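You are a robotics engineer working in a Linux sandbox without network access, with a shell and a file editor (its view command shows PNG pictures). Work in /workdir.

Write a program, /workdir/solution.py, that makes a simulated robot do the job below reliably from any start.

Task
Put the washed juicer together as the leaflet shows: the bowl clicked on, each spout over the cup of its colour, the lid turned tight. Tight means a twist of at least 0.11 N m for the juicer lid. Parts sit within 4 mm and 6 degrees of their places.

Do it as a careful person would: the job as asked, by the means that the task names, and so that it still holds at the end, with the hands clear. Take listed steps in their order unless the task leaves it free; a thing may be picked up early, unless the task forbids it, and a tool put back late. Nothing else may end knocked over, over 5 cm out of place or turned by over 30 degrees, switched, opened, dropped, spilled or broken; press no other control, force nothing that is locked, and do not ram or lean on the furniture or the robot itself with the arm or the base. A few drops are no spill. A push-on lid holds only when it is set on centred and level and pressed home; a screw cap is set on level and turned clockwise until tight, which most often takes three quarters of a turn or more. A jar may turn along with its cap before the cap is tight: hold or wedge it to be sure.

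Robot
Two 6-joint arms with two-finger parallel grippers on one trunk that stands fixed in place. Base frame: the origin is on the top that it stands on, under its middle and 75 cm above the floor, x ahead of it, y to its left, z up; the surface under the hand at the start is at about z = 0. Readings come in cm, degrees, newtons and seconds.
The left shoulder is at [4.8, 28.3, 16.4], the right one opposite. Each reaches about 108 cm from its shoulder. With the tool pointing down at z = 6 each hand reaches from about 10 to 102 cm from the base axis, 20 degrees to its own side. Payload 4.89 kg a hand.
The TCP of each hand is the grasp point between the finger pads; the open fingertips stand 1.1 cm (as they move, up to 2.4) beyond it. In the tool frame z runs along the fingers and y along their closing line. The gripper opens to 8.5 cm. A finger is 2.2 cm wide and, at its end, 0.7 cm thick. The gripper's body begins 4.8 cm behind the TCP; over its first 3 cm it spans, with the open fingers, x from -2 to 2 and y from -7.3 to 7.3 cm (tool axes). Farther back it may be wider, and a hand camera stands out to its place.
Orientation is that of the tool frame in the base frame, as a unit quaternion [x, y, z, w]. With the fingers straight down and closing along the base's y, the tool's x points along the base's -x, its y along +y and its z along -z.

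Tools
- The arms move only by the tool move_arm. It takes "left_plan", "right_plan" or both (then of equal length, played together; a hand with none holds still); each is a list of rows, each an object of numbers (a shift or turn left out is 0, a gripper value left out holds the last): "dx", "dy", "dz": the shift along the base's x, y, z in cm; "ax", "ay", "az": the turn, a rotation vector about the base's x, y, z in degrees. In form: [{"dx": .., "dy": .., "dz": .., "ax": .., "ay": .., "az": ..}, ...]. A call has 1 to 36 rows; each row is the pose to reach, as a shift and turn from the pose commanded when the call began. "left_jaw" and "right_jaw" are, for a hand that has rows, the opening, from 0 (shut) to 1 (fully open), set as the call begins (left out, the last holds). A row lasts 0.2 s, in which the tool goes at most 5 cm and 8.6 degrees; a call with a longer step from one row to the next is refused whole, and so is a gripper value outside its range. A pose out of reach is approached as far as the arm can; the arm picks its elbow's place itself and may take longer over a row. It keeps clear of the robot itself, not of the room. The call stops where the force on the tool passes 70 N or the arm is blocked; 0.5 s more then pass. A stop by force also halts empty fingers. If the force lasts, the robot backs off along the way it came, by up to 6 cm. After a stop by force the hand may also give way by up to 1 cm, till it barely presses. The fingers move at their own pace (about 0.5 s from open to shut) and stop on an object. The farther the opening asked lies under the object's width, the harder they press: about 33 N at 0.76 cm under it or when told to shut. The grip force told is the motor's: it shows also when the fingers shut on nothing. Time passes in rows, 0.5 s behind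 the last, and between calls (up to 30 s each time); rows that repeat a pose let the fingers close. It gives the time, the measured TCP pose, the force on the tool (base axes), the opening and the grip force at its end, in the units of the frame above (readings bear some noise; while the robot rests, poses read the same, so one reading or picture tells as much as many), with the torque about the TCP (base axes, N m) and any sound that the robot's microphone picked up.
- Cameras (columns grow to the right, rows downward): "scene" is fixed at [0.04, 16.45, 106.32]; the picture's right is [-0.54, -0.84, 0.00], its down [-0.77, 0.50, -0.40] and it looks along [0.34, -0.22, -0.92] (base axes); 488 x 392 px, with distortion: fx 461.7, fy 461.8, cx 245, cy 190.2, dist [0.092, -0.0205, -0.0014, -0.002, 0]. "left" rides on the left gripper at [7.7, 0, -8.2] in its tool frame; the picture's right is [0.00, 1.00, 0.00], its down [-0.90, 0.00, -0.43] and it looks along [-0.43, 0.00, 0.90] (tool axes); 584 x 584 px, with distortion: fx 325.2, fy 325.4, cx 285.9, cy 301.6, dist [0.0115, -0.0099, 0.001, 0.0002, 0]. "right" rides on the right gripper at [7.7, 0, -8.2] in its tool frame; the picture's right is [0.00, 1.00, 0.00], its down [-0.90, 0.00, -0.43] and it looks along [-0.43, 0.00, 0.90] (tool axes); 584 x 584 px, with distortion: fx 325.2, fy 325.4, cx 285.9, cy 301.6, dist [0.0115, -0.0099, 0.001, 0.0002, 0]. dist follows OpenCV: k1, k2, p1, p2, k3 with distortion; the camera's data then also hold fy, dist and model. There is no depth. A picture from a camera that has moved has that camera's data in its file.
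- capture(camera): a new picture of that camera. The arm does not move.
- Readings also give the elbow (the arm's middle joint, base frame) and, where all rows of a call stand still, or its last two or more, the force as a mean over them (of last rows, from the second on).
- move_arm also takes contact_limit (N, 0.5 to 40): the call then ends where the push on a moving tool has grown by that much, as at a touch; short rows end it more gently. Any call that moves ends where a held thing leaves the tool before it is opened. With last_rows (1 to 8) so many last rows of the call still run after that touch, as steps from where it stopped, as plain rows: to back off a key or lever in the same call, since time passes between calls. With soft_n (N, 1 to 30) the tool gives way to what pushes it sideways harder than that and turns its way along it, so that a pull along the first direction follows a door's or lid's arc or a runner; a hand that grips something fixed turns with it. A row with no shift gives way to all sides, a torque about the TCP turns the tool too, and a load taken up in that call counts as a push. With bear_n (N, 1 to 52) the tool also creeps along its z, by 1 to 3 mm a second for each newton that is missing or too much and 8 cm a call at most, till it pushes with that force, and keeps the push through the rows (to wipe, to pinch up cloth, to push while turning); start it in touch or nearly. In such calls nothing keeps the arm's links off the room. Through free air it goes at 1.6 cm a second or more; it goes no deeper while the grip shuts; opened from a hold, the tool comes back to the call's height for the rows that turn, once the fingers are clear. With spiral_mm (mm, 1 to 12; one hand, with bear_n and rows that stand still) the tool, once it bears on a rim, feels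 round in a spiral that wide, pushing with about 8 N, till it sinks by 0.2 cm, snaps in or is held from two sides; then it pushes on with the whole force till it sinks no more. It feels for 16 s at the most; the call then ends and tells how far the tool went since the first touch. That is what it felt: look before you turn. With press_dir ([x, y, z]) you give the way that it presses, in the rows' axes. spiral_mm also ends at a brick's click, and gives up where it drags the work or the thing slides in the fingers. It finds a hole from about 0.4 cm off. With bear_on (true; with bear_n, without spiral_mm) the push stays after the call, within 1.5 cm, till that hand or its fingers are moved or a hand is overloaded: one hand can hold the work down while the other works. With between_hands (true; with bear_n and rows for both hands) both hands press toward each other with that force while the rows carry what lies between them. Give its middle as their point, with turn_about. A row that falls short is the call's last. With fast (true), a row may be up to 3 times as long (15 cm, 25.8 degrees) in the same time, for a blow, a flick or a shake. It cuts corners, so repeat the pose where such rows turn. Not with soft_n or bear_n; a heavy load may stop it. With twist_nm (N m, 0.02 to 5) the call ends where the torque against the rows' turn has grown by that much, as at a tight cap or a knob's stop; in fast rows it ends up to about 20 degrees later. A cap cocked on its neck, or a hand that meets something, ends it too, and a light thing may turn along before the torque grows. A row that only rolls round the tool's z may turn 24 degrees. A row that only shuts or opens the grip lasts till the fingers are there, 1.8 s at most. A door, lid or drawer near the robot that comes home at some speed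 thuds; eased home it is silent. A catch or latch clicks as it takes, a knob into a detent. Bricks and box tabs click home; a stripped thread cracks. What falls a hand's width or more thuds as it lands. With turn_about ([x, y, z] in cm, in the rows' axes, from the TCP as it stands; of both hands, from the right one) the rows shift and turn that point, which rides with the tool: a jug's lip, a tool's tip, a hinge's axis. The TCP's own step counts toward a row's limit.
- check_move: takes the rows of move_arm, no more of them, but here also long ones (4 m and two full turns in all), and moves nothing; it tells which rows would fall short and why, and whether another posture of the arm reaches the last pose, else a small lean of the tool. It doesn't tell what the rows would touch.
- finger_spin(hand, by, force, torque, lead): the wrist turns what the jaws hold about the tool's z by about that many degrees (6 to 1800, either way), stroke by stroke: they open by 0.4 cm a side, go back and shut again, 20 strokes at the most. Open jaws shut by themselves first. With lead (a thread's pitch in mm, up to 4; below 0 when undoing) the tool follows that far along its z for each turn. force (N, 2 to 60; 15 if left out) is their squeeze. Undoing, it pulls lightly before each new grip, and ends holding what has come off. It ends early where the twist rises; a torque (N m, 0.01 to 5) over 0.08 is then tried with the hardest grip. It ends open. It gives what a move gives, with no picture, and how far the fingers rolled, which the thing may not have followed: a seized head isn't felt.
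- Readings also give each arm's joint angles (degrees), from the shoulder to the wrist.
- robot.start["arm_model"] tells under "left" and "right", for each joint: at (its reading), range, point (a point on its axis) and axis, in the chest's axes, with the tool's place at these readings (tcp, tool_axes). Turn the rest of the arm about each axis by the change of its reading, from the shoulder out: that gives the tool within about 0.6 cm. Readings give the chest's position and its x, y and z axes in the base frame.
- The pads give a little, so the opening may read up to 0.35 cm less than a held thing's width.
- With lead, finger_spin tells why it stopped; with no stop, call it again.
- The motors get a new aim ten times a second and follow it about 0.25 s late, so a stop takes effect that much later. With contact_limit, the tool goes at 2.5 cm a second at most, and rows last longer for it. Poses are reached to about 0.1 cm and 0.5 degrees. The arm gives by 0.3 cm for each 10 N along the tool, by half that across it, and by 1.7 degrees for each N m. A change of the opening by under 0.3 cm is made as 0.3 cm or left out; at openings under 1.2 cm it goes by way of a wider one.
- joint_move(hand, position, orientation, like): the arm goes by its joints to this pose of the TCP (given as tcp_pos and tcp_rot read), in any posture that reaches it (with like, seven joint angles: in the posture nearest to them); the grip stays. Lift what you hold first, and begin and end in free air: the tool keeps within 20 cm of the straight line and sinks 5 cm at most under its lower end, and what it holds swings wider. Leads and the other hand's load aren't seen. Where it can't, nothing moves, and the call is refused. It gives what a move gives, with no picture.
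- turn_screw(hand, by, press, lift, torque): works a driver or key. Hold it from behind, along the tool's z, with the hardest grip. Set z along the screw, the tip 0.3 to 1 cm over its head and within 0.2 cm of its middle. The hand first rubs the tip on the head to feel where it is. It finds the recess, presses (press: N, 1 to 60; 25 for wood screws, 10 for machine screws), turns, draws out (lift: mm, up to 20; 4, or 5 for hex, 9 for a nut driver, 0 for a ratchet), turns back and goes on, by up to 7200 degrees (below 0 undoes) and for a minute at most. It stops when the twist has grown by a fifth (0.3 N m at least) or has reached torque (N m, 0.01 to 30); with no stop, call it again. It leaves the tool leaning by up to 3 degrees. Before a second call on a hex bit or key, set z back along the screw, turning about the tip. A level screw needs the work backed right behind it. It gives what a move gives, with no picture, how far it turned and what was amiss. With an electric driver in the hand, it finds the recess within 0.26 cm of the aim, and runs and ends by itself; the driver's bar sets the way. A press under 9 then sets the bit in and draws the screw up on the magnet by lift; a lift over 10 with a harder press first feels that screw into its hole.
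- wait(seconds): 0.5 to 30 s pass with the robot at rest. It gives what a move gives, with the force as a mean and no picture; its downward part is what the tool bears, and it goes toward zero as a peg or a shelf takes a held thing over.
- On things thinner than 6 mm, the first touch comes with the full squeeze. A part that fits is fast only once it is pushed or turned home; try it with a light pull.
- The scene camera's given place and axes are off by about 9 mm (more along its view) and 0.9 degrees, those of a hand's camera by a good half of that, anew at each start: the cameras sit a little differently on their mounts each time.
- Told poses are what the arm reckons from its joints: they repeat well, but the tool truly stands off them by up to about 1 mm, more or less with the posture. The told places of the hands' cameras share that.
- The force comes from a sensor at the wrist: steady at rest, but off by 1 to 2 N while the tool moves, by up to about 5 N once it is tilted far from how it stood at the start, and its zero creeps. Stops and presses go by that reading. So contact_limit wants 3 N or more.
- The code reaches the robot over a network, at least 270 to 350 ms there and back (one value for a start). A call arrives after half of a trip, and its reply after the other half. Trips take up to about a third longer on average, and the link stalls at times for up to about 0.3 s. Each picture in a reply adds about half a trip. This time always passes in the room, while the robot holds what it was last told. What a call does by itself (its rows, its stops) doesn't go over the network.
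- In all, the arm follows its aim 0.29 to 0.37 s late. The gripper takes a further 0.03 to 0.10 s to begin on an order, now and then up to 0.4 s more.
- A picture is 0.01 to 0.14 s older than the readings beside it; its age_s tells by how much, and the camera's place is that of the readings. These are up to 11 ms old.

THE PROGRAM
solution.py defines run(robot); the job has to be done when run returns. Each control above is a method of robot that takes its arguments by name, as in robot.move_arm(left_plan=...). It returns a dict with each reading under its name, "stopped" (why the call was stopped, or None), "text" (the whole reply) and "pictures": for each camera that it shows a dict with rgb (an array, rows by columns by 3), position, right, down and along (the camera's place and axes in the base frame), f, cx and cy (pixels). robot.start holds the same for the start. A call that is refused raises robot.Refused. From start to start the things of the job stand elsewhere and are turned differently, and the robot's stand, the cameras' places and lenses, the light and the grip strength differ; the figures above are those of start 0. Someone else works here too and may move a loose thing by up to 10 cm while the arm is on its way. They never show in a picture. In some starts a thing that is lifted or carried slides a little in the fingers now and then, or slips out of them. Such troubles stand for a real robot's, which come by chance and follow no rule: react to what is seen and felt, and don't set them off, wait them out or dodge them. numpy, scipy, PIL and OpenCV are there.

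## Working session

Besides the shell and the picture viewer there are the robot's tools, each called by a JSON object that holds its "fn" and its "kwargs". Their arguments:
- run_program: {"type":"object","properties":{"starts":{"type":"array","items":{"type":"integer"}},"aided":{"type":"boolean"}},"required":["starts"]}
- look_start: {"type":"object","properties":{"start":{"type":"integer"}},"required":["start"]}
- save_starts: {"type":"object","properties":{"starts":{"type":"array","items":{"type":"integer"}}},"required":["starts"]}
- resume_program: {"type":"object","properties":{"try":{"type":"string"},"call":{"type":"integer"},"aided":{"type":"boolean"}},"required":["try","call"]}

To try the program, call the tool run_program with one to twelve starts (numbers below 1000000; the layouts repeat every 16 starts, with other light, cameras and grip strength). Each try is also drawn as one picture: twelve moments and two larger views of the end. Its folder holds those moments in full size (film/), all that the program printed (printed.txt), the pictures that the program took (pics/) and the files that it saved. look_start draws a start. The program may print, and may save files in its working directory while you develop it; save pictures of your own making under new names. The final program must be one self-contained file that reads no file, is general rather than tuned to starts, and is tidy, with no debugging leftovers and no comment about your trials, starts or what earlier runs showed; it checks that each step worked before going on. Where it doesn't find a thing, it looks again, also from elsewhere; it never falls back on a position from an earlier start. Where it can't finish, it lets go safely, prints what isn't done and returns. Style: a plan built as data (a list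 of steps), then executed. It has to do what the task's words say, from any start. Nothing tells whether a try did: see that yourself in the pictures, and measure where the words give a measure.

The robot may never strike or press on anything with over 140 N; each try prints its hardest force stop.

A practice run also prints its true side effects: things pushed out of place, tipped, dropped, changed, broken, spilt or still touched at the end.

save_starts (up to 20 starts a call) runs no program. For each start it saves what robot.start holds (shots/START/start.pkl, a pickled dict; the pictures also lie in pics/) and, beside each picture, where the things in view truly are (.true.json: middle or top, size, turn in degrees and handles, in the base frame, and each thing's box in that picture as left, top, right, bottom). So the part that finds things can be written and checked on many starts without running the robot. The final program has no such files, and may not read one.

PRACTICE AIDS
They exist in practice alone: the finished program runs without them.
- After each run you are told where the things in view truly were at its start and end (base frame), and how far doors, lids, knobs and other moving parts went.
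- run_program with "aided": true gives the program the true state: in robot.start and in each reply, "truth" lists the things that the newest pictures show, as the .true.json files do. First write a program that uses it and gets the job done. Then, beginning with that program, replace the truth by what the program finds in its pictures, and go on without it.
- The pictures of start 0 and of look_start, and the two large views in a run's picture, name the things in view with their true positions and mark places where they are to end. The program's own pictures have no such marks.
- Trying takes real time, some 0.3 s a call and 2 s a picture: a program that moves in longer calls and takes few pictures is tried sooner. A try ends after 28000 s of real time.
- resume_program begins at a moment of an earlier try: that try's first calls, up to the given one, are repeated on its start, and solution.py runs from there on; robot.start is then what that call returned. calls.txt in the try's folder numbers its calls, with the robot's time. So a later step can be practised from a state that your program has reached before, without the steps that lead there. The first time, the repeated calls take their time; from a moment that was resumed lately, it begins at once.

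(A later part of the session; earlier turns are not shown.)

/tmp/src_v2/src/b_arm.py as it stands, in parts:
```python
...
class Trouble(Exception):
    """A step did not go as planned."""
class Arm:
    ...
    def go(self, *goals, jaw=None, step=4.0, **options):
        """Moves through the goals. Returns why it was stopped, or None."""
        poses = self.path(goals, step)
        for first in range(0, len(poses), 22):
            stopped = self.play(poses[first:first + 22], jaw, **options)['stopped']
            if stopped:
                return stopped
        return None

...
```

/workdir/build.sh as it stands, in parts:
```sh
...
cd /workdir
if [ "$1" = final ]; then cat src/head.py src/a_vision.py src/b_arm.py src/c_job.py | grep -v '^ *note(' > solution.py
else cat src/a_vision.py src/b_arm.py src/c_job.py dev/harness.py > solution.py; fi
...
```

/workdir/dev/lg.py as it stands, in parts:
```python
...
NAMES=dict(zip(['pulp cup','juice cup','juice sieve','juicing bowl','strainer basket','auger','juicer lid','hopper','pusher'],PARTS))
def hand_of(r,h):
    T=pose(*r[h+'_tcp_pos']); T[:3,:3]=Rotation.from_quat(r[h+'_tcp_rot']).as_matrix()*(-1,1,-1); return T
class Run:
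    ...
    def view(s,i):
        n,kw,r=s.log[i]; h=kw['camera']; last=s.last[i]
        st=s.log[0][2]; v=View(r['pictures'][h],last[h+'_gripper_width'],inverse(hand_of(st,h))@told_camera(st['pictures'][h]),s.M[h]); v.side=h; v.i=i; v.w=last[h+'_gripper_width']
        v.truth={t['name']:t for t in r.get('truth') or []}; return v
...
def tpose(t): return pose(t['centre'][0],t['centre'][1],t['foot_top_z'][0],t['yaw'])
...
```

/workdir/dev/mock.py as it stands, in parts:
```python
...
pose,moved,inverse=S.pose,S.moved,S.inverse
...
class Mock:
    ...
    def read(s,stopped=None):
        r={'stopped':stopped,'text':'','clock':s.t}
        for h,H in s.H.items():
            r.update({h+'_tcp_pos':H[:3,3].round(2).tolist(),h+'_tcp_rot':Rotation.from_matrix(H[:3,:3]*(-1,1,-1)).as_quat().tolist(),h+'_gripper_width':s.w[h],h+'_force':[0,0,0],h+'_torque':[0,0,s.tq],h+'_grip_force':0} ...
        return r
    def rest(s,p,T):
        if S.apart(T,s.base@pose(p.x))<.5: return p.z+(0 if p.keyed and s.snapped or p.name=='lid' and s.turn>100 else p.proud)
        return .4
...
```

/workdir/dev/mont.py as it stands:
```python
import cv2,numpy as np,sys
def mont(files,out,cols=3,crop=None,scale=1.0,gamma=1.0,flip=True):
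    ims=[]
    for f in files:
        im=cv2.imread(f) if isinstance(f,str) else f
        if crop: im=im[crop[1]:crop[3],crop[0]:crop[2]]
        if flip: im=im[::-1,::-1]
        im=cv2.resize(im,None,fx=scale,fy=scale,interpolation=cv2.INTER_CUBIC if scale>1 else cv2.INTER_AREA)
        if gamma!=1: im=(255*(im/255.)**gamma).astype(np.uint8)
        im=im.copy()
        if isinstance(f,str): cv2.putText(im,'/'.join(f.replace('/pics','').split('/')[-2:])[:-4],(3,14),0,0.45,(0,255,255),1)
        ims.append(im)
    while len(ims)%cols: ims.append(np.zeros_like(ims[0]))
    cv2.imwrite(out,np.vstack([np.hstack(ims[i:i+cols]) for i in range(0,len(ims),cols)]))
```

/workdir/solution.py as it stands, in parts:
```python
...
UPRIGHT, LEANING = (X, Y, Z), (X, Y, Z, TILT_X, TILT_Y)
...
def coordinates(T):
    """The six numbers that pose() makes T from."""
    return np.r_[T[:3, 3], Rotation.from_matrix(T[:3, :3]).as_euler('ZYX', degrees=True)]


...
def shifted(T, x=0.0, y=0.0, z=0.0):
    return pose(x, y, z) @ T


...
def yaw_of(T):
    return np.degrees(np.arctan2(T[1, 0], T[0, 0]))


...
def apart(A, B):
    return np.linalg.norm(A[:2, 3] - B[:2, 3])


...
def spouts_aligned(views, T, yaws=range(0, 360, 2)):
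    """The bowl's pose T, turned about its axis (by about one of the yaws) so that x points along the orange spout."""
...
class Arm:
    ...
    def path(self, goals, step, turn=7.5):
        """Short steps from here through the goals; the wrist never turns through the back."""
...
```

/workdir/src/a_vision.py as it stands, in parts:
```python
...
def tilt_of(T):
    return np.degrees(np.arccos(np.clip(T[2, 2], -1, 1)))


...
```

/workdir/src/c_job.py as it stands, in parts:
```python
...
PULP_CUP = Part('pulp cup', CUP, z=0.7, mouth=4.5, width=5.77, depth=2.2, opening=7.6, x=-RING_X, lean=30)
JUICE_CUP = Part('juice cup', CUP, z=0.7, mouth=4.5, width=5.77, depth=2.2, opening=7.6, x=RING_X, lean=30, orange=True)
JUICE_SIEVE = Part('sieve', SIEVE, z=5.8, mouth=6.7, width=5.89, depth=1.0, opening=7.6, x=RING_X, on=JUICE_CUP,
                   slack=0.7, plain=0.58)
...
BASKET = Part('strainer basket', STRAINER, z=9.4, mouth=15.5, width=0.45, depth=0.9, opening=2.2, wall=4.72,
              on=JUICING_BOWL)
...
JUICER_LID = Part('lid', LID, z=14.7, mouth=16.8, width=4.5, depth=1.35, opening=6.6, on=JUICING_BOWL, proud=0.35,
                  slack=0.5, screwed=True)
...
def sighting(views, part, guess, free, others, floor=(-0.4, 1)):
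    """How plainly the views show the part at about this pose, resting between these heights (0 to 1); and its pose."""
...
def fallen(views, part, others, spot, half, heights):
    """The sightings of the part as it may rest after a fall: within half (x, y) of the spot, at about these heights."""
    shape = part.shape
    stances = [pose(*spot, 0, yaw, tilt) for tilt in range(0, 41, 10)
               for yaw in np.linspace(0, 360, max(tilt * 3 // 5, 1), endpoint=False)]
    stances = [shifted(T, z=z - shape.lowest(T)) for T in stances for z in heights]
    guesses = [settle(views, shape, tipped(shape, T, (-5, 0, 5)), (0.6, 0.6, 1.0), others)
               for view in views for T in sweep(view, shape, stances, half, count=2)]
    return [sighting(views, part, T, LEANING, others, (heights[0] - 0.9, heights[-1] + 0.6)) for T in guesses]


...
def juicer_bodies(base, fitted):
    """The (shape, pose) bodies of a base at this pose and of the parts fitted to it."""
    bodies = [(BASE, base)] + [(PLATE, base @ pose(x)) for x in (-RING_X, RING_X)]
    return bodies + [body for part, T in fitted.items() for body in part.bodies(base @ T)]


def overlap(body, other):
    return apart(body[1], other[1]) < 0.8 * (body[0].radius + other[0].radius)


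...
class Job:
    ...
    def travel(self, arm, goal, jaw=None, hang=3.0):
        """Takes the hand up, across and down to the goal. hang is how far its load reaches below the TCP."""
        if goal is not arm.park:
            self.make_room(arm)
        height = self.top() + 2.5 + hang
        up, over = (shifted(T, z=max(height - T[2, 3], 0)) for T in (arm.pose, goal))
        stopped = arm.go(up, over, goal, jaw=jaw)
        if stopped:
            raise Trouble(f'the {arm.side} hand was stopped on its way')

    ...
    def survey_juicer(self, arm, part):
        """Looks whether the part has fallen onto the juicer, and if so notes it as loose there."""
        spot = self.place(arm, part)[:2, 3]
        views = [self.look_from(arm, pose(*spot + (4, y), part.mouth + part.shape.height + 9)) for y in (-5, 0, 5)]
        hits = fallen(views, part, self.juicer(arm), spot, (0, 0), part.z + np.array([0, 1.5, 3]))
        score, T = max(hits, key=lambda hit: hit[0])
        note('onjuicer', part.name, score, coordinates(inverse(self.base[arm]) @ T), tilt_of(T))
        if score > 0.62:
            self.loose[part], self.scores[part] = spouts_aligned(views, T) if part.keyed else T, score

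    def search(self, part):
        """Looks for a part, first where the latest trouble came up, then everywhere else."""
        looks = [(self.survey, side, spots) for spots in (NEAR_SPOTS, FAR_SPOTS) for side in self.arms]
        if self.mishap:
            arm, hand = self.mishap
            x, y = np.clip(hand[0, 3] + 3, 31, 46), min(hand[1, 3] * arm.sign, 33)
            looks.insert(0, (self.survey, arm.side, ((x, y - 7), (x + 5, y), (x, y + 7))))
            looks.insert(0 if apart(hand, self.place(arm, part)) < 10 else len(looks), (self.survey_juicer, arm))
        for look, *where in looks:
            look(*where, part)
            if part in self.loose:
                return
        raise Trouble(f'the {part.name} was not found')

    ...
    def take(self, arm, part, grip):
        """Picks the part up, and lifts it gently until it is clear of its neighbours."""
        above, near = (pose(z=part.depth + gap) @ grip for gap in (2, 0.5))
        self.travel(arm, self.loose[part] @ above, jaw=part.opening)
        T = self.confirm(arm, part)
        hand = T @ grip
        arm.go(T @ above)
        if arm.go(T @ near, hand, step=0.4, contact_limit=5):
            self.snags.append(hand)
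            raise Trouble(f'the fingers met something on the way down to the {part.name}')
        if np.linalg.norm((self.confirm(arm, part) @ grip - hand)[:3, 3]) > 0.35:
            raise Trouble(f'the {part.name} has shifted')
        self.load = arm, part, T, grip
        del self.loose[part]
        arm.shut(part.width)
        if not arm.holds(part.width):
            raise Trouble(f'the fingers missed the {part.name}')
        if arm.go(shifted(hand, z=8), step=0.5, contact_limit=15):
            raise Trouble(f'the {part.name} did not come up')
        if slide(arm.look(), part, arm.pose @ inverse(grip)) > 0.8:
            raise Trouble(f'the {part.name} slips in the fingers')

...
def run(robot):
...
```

View /tmp/fps.png

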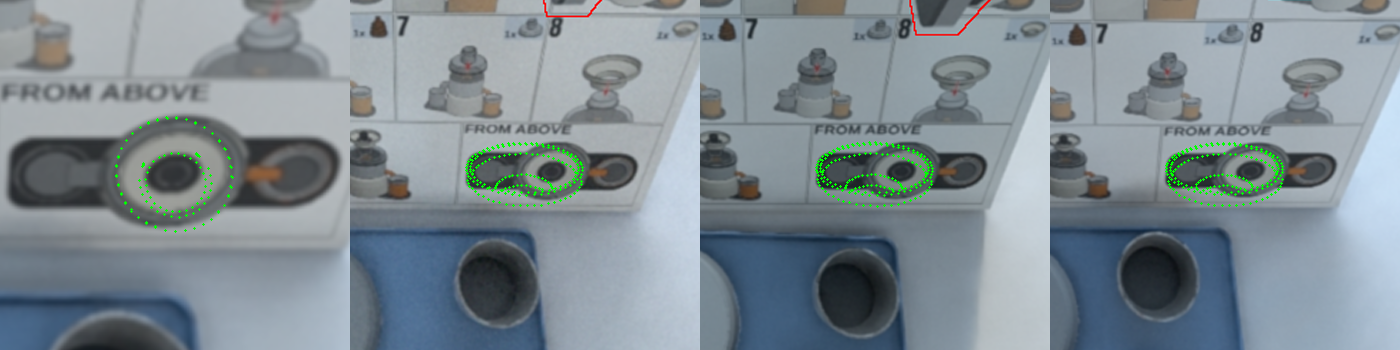

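```bash
cd /workdir; sed -i 's/for tilt in range(0, 41, 10)/for tilt in (0, 10, 20, 30)/' src/c_job.py; grep -h "# hits" runs/0{29,30,31}_*/trace.txt | grep -o "('[a-z ]*', [0-9.]*, \[[^]]*\], [1-9][0-9]*)" | sort -u | paste -sd' ' | fold -w 220
cd dev; cat > t55.py <<'E'
import os; os.environ['OMP_NUM_THREADS']='1'
from lg import *
cv2.setNumThreads(1)
for d in sys.argv[1:]:
    R=Run(d); marks=[i for i,L in R.notes.items() if any(l.startswith(('DROP pulp','DROP lid')) for l in L)]
    for m in marks:
        views=[R.view(i) for i in [c for c in R.caps if c>m][:3]]; tr=views[-1].truth
        here=[(NAMES[n].shape,tpose(t)) for n,t in tr.items() if n in NAMES]; base=R.base[views[0].side]; taken=juicer_bodies(base,{})
        spot=hand_of(R.log[m][2],'right')[:2,3]; out=[]
        for p in (PULP_CUP,JUICE_CUP,JUICE_SIEVE,BASKET,JUICER_LID):
            H=[(round(float(s),2),round(tilt_of(T))) for s,T in fallen(views,p,taken+here,spot,(9,9),[.4]) if tilt_of(T)>4 and not any(overlap((p.shape,T),b) for b in here+taken)]
            out.append((p.name,max(H,default=None)))
        print(d,m,out,flush=True)
    del R
E
(timeout 500 python3 t55.py 035_start0 035_start1 &  timeout 500 python3 t55.py 035_start3 035_start5; wait)
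```

```text
('auger', 0.63, [32.4, 11.5, 1.0], 8) ('bowl', 0.44, [41.6, 39.7, 1.0], 15) ('bowl', 0.45, [41.5, 39.7, 1.0], 14) ('bowl', 0.75, [41.7, 38.3, 0.7], 6) ('hopper', 0.81, [27.1, 33.3, 0.8], 8) ('hopper', 0.82, [30.1, 33.2, 
0.8], 9) ('juice cup', 0.63, [25.5, -16.5, 0.9], 11) ('juice cup', 0.69, [26.5, -15.5, 0.6], 5) ('juice cup', 0.7, [26.6, -14.8, 0.9], 10) ('juice cup', 0.87, [25.9, -14.5, 0.9], 10) ('lid', 0.48, [33.2, -26.6, 1.0], 13)
 ('lid', 0.5, [33.5, -26.2, 1.0], 13) ('lid', 0.68, [34.4, -26.6, 0.9], 4) ('lid', 0.68, [34.4, -26.7, 0.9], 4) ('pulp cup', 0.7, [45.8, -47.2, 1.0], 16) ('pulp cup', 0.72, [45.4, -47.0, 0.9], 12) ('pulp cup', 0.78, [45.
0, -46.8, 0.8], 10) ('sieve', 0.79, [36.3, -47.1, 0.8], 12) ('strainer basket', 0.48, [25.3, -32.4, 1.1], 22) ('strainer basket', 0.57, [25.0, -28.8, 0.7], 12) ('strainer basket', 0.6, [25.7, -30.6, 0.5], 5) ('strainer b
asket', 0.71, [23.2, -35.5, 0.8], 6) ('strainer basket', 0.76, [23.0, -35.6, 0.8], 6) ('strainer basket', 0.78, [23.0, -35.6, 0.8], 6)
035_start0 122 [('pulp cup', None), ('juice cup', None), ('sieve', (0.53, 9)), ('strainer basket', None), ('lid', None)]
035_start3 123 [('pulp cup', None), ('juice cup', None), ('sieve', (0.57, 18)), ('strainer basket', None), ('lid', None)]
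035_start3 165 [('pulp cup', None), ('juice cup', None), ('sieve', None), ('strainer basket', None), ('lid', None)]
035_start0 188 [('pulp cup', None), ('juice cup', None), ('sieve', None), ('strainer basket', None), ('lid', None)]
035_start3 257 [('pulp cup', None), ('juice cup', None), ('sieve', (0.57, 22)), ('strainer basket', None), ('lid', None)]
035_start0 256 [('pulp cup', None), ('juice cup', None), ('sieve', (0.6, 48)), ('strainer basket', None), ('lid', None)]
035_start5 101 [('pulp cup', None), ('juice cup', None), ('sieve', (0.55, 25)), ('strainer basket', None), ('lid', None)]
035_start1 57 [('pulp cup', None), ('juice cup', None), ('sieve', None), ('strainer basket', None), ('lid', None)]
035_start5 145 [('pulp cup', None), ('juice cup', None), ('sieve', None), ('strainer basket', None), ('lid', None)]
035_start1 79 [('pulp cup', None), ('juice cup', None), ('sieve', (0.53, 11)), ('strainer basket', None), ('lid', None)]
035_start5 259 [('pulp cup', None), ('juice cup', None), ('sieve', (0.55, 19)), ('strainer basket', None), ('lid', None)]
035_start1 253 [('pulp cup', None), ('juice cup', None), ('sieve', (0.57, 49)), ('strainer basket', None), ('lid', None)]
```

```bash
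cd /workdir; python3 - <<'E'
p='src/c_job.py'; s=open(p).read()
s=s.replace('''    return [sighting(views, part, T, LEANING, others, (heights[0] - 0.9, heights[-1] + 0.6)) for T in guesses]
''','''    hits = [sighting(views, part, T, LEANING, others, (heights[0] - 0.9, heights[-1] + 0.6)) for T in guesses]
    return [(score, T) for score, T in hits if score > 0.62 and tilt_of(T) < 35]
''')
s=s.replace('''    """The sightings of the part as it may rest after a fall: within half (x, y) of the spot, at about these heights."""''','''    """Plain sightings of the part as it may rest after a fall: within half (x, y) of the spot, at these heights."""''')
old=s[s.index("        score, T = max(hits, key=lambda hit: hit[0])\n        note('onjuicer'"):s.index("    def search(self, part):")]
new='''        if hits:
            self.scores[part], T = max(hits, key=lambda hit: hit[0])
            note('onjuicer', part.name, self.scores[part], coordinates(inverse(self.base[arm]) @ T), tilt_of(T))
            self.loose[part] = spouts_aligned(views, T) if part.keyed else T

'''
s=s.replace(old,new)
open(p,'w').write(s)
E
./build.sh final; awk 'length>120{print FILENAME": "FNR}' solution.py; python3 -m pyflakes solution.py 2>&1 | head -3; grep -n -E "note\(|truth" solution.py; diff /tmp/final_v2.py solution.py; cp solution.py /tmp/final_v3.py; rm -rf /tmp/src_v3; cp -r src /tmp/src_v3
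cat > /tmp/mock_fall.py <<'E'
import sys; sys.path.insert(0,'/workdir/dev'); sys.argv=['x']
src=open('/workdir/dev/mock.py').read().split("if __name__")[0]; exec(src)
done=set()
def ev(s,h):
    if h in s.held:
        p,_=s.held[h]; T=s.P[p]
        if p not in done and S.apart(T,s.base@pose(p.x))<.5 and T[2,3]<p.mouth+1.6:
            done.add(p); s.held.pop(h); s.w[h]=0; s.P[p]=pose(*T[:2,3],s.rest(p,T),S.yaw_of(T)); return 'left the tool'
m=Mock(3,ev); S.run(m); print(len(done),m.t)
E
timeout 500 python3 /tmp/mock_fall.py
```

```text
1200 solution.py
python3.13: No module named pyflakes
132a133,136
>     def lowest(self, T):
>         """The height of this body's lowest point at the pose T."""
>         return T[2, 3] + (self.section @ (-np.hypot(T[0, 2], T[1, 2]), T[2, 2])).min()
> 
441c445
< def spouts_aligned(views, T, yaws):
---
> def spouts_aligned(views, T, yaws=range(0, 360, 2)):
669,670c673,674
< def sighting(views, part, guess, free, others):
<     """How plainly the views show the part on the table at about this pose (0 to 1), and its pose there."""
---
> def sighting(views, part, guess, free, others, floor=(-0.4, 1)):
>     """How plainly the views show the part at about this pose, resting between these heights (0 to 1); and its pose."""
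677,678c681
<     lowest = moved(T, circle(*shape.section[1])[0])[:, 2].min()
<     if orange != part.orange or not -0.4 < lowest < 1:
---
>     if orange != part.orange or not floor[0] < shape.lowest(T) < floor[1]:
693,694c696,697
< def leaning(views, part, others, spot):
<     """The sightings of the part leaning on something near this spot (x, y), as it may after a fall."""
---
> def fallen(views, part, others, spot, half, heights):
>     """Plain sightings of the part as it may rest after a fall: within half (x, y) of the spot, at these heights."""
696,701c699,705
<     stances = [pose(*spot, 0.4 + shape.section[1, 0] * np.sin(np.radians(tilt)), yaw, tilt)
<                for tilt in (10, 20, 30) for yaw in range(0, 360, 600 // tilt)]
<     guesses = [settle(views, shape, tipped(shape, T, (-5, 0, 5)), (0.6, 0.6, 1.0))
<                for view in views for T in sweep(view, shape, stances, (9, 9), count=2)]
<     hits = [sighting(views, part, T, LEANING, others) for T in guesses]
<     return [(score, T) for score, T in hits if tilt_of(T) > 4]
---
>     stances = [pose(*spot, 0, yaw, tilt) for tilt in (0, 10, 20, 30)
>                for yaw in np.linspace(0, 360, max(tilt * 3 // 5, 1), endpoint=False)]
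>     stances = [shifted(T, z=z - shape.lowest(T)) for T in stances for z in heights]
>     guesses = [settle(views, shape, tipped(shape, T, (-5, 0, 5)), (0.6, 0.6, 1.0), others)
>                for view in views for T in sweep(view, shape, stances, half, count=2)]
>     hits = [sighting(views, part, T, LEANING, others, (heights[0] - 0.9, heights[-1] + 0.6)) for T in guesses]
>     return [(score, T) for score, T in hits if score > 0.62 and tilt_of(T) < 35]
838c842,843
<             hits += [(*hit, lost) for hit in leaning(views, lost, taken, self.mishap[1][:2, 3])]
---
>             spot = self.mishap[1][:2, 3]
>             hits += [(score, T, lost) for score, T in fallen(views, lost, taken, spot, (9, 9), [0.4]) if tilt_of(T) > 4]
844c849
<                     T = spouts_aligned(views, T, range(0, 360, 2))
---
>                     T = spouts_aligned(views, T)
847a853,861
>     def survey_juicer(self, arm, part):
>         """Looks whether the part has fallen onto the juicer, and if so notes it as loose there."""
>         spot = self.place(arm, part)[:2, 3]
>         views = [self.look_from(arm, pose(*spot + (4, y), part.mouth + part.shape.height + 9)) for y in (-5, 0, 5)]
>         hits = fallen(views, part, self.juicer(arm), spot, (0, 0), part.z + np.array([0, 1.5, 3]))
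>         if hits:
>             self.scores[part], T = max(hits, key=lambda hit: hit[0])
>             self.loose[part] = spouts_aligned(views, T) if part.keyed else T
> 
849,850c863,864
<         """Looks for a part, first where the latest trouble came up, then all over the table."""
<         rounds = [(side, spots) for spots in (NEAR_SPOTS, FAR_SPOTS) for side in self.arms]
---
>         """Looks for a part, first where the latest trouble came up, then everywhere else."""
>         looks = [(self.survey, side, spots) for spots in (NEAR_SPOTS, FAR_SPOTS) for side in self.arms]
854,856c868,871
<             rounds.insert(0, (arm.side, ((x, y - 7), (x + 5, y), (x, y + 7))))
<         for side, spots in rounds:
<             self.survey(side, spots, part)
---
>             looks.insert(0, (self.survey, arm.side, ((x, y - 7), (x + 5, y), (x, y + 7))))
>             looks.insert(0 if apart(hand, self.place(arm, part)) < 10 else len(looks), (self.survey_juicer, arm))
>         for look, *where in looks:
>             look(*where, part)
1007,1008d1021
<             if apart(T, self.place(arm, part)) < 2:  # on the juicer, where no search of the table would find it
<                 self.loose[part] = T
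1088,1093c1101,1110
<         arm, grip, turn = self.choose_grip(part)
<         self.take(arm, part, grip)
<         self.set_down(arm, part, grip, turn)
<         self.load = None
<         arm.set_jaw(part.opening)
<         self.check(arm, part, part.z + part.proud)
---
>         T = self.loose[part]
>         if part.screwed and apart(T, self.place(self.nearest_arm(), part)) < 0.5 and tilt_of(T) < 4:
>             del self.loose[part]  # a lid that lies on its thread can't be lifted
>         else:
>             arm, grip, turn = self.choose_grip(part)
>             self.take(arm, part, grip)
>             self.set_down(arm, part, grip, turn)
>             self.load = None
>             arm.set_jaw(part.opening)
>         self.check(self.nearest_arm(), part, part.z + part.proud)
Trouble: the right hand was stopped on its way.
Trouble: the right hand was stopped on its way.
Trouble: the right hand was stopped on its way.
Trouble: the left hand was stopped on its way.
Trouble: the right hand was stopped on its way.
Trouble: the left hand was stopped on its way.
Trouble: the right hand was stopped on its way.
Trouble: the left hand was stopped on its way.
Trouble: the left hand was stopped on its way.
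The juicer is put together.
9 739.9000000000203
```

```bash
cd /workdir/dev; python3 -c "
from lg import *
for d in ('024_start64','034_start14'):
    R=Run(d); print({r['stopped'] for n,k,r in R.log if isinstance(r,dict) and r.get('stopped')}); del R
" | cut -c1-900
```

```text
{'stopped in row 6 (left hand): the held thing left the tool; the commanded pose is now the measured one', "stopped in row 10 (right hand): the force on the tool changed by as much as was asked; the commanded pose now lies on the row's line, as far along as the tool got", "stopped in row 8 (right hand): the force on the tool changed by as much as was asked; the commanded pose now lies on the row's line, as far along as the tool got", "stopped in row 9 (right hand): the force on the tool changed by as much as was asked; the commanded pose now lies on the row's line, as far along as the tool got"}
{"stopped in row 1 (right hand): the force on the tool changed by as much as was asked; the commanded pose now lies on the row's line, as far along as the tool got", "stopped in row 8 (left hand): the force on the tool changed by as much as was asked; the commanded pose now lies on the row's line, as far along as the tool got", "stopped in row 9 (right hand): the force on the tool changed by as much as was asked; the commanded pose now lies on the row's line, as far along as the tool got", "stopped in row 10 (left hand): the force on the tool changed by as much as was asked; the commanded pose now lies on the row's line, as far along as the tool got", "stopped in row 3 (right hand): the force on the tool changed by as much as was asked; the commanded pose now lies on the row's line, as far along as the tool got"}
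```

```bash
cd /workdir; python3 - <<'E'
p='src/b_arm.py'; s=open(p).read()
assert "                return stopped\n" in s
s=s.replace("                return stopped\n","                return stopped.split(';')[0]\n")
open(p,'w').write(s)
p='src/c_job.py'; s=open(p).read()
s=s.replace("""            raise Trouble(f'the {arm.side} hand was stopped on its way')""","""            raise Trouble(f'a move was {stopped}')""")
s=s.replace("""        if arm.go(shifted(hand, z=8), step=0.5, contact_limit=15):
            raise Trouble(f'the {part.name} did not come up')""","""        stopped = arm.go(shifted(hand, z=8), step=0.5, contact_limit=15)
        if stopped:
            raise Trouble(f'lifting the {part.name} was {stopped}')""")
open(p,'w').write(s)
E
./build.sh final; awk 'length>120{print FILENAME": "FNR}' solution.py; cp solution.py /tmp/final_v3.py; rm -rf /tmp/src_v3; cp -r src /tmp/src_v3; timeout 500 python3 /tmp/mock_fall.py | tail -3
```

```text
1201 solution.py
Trouble: a move was left the tool.
The juicer is put together.
9 739.9000000000203
```

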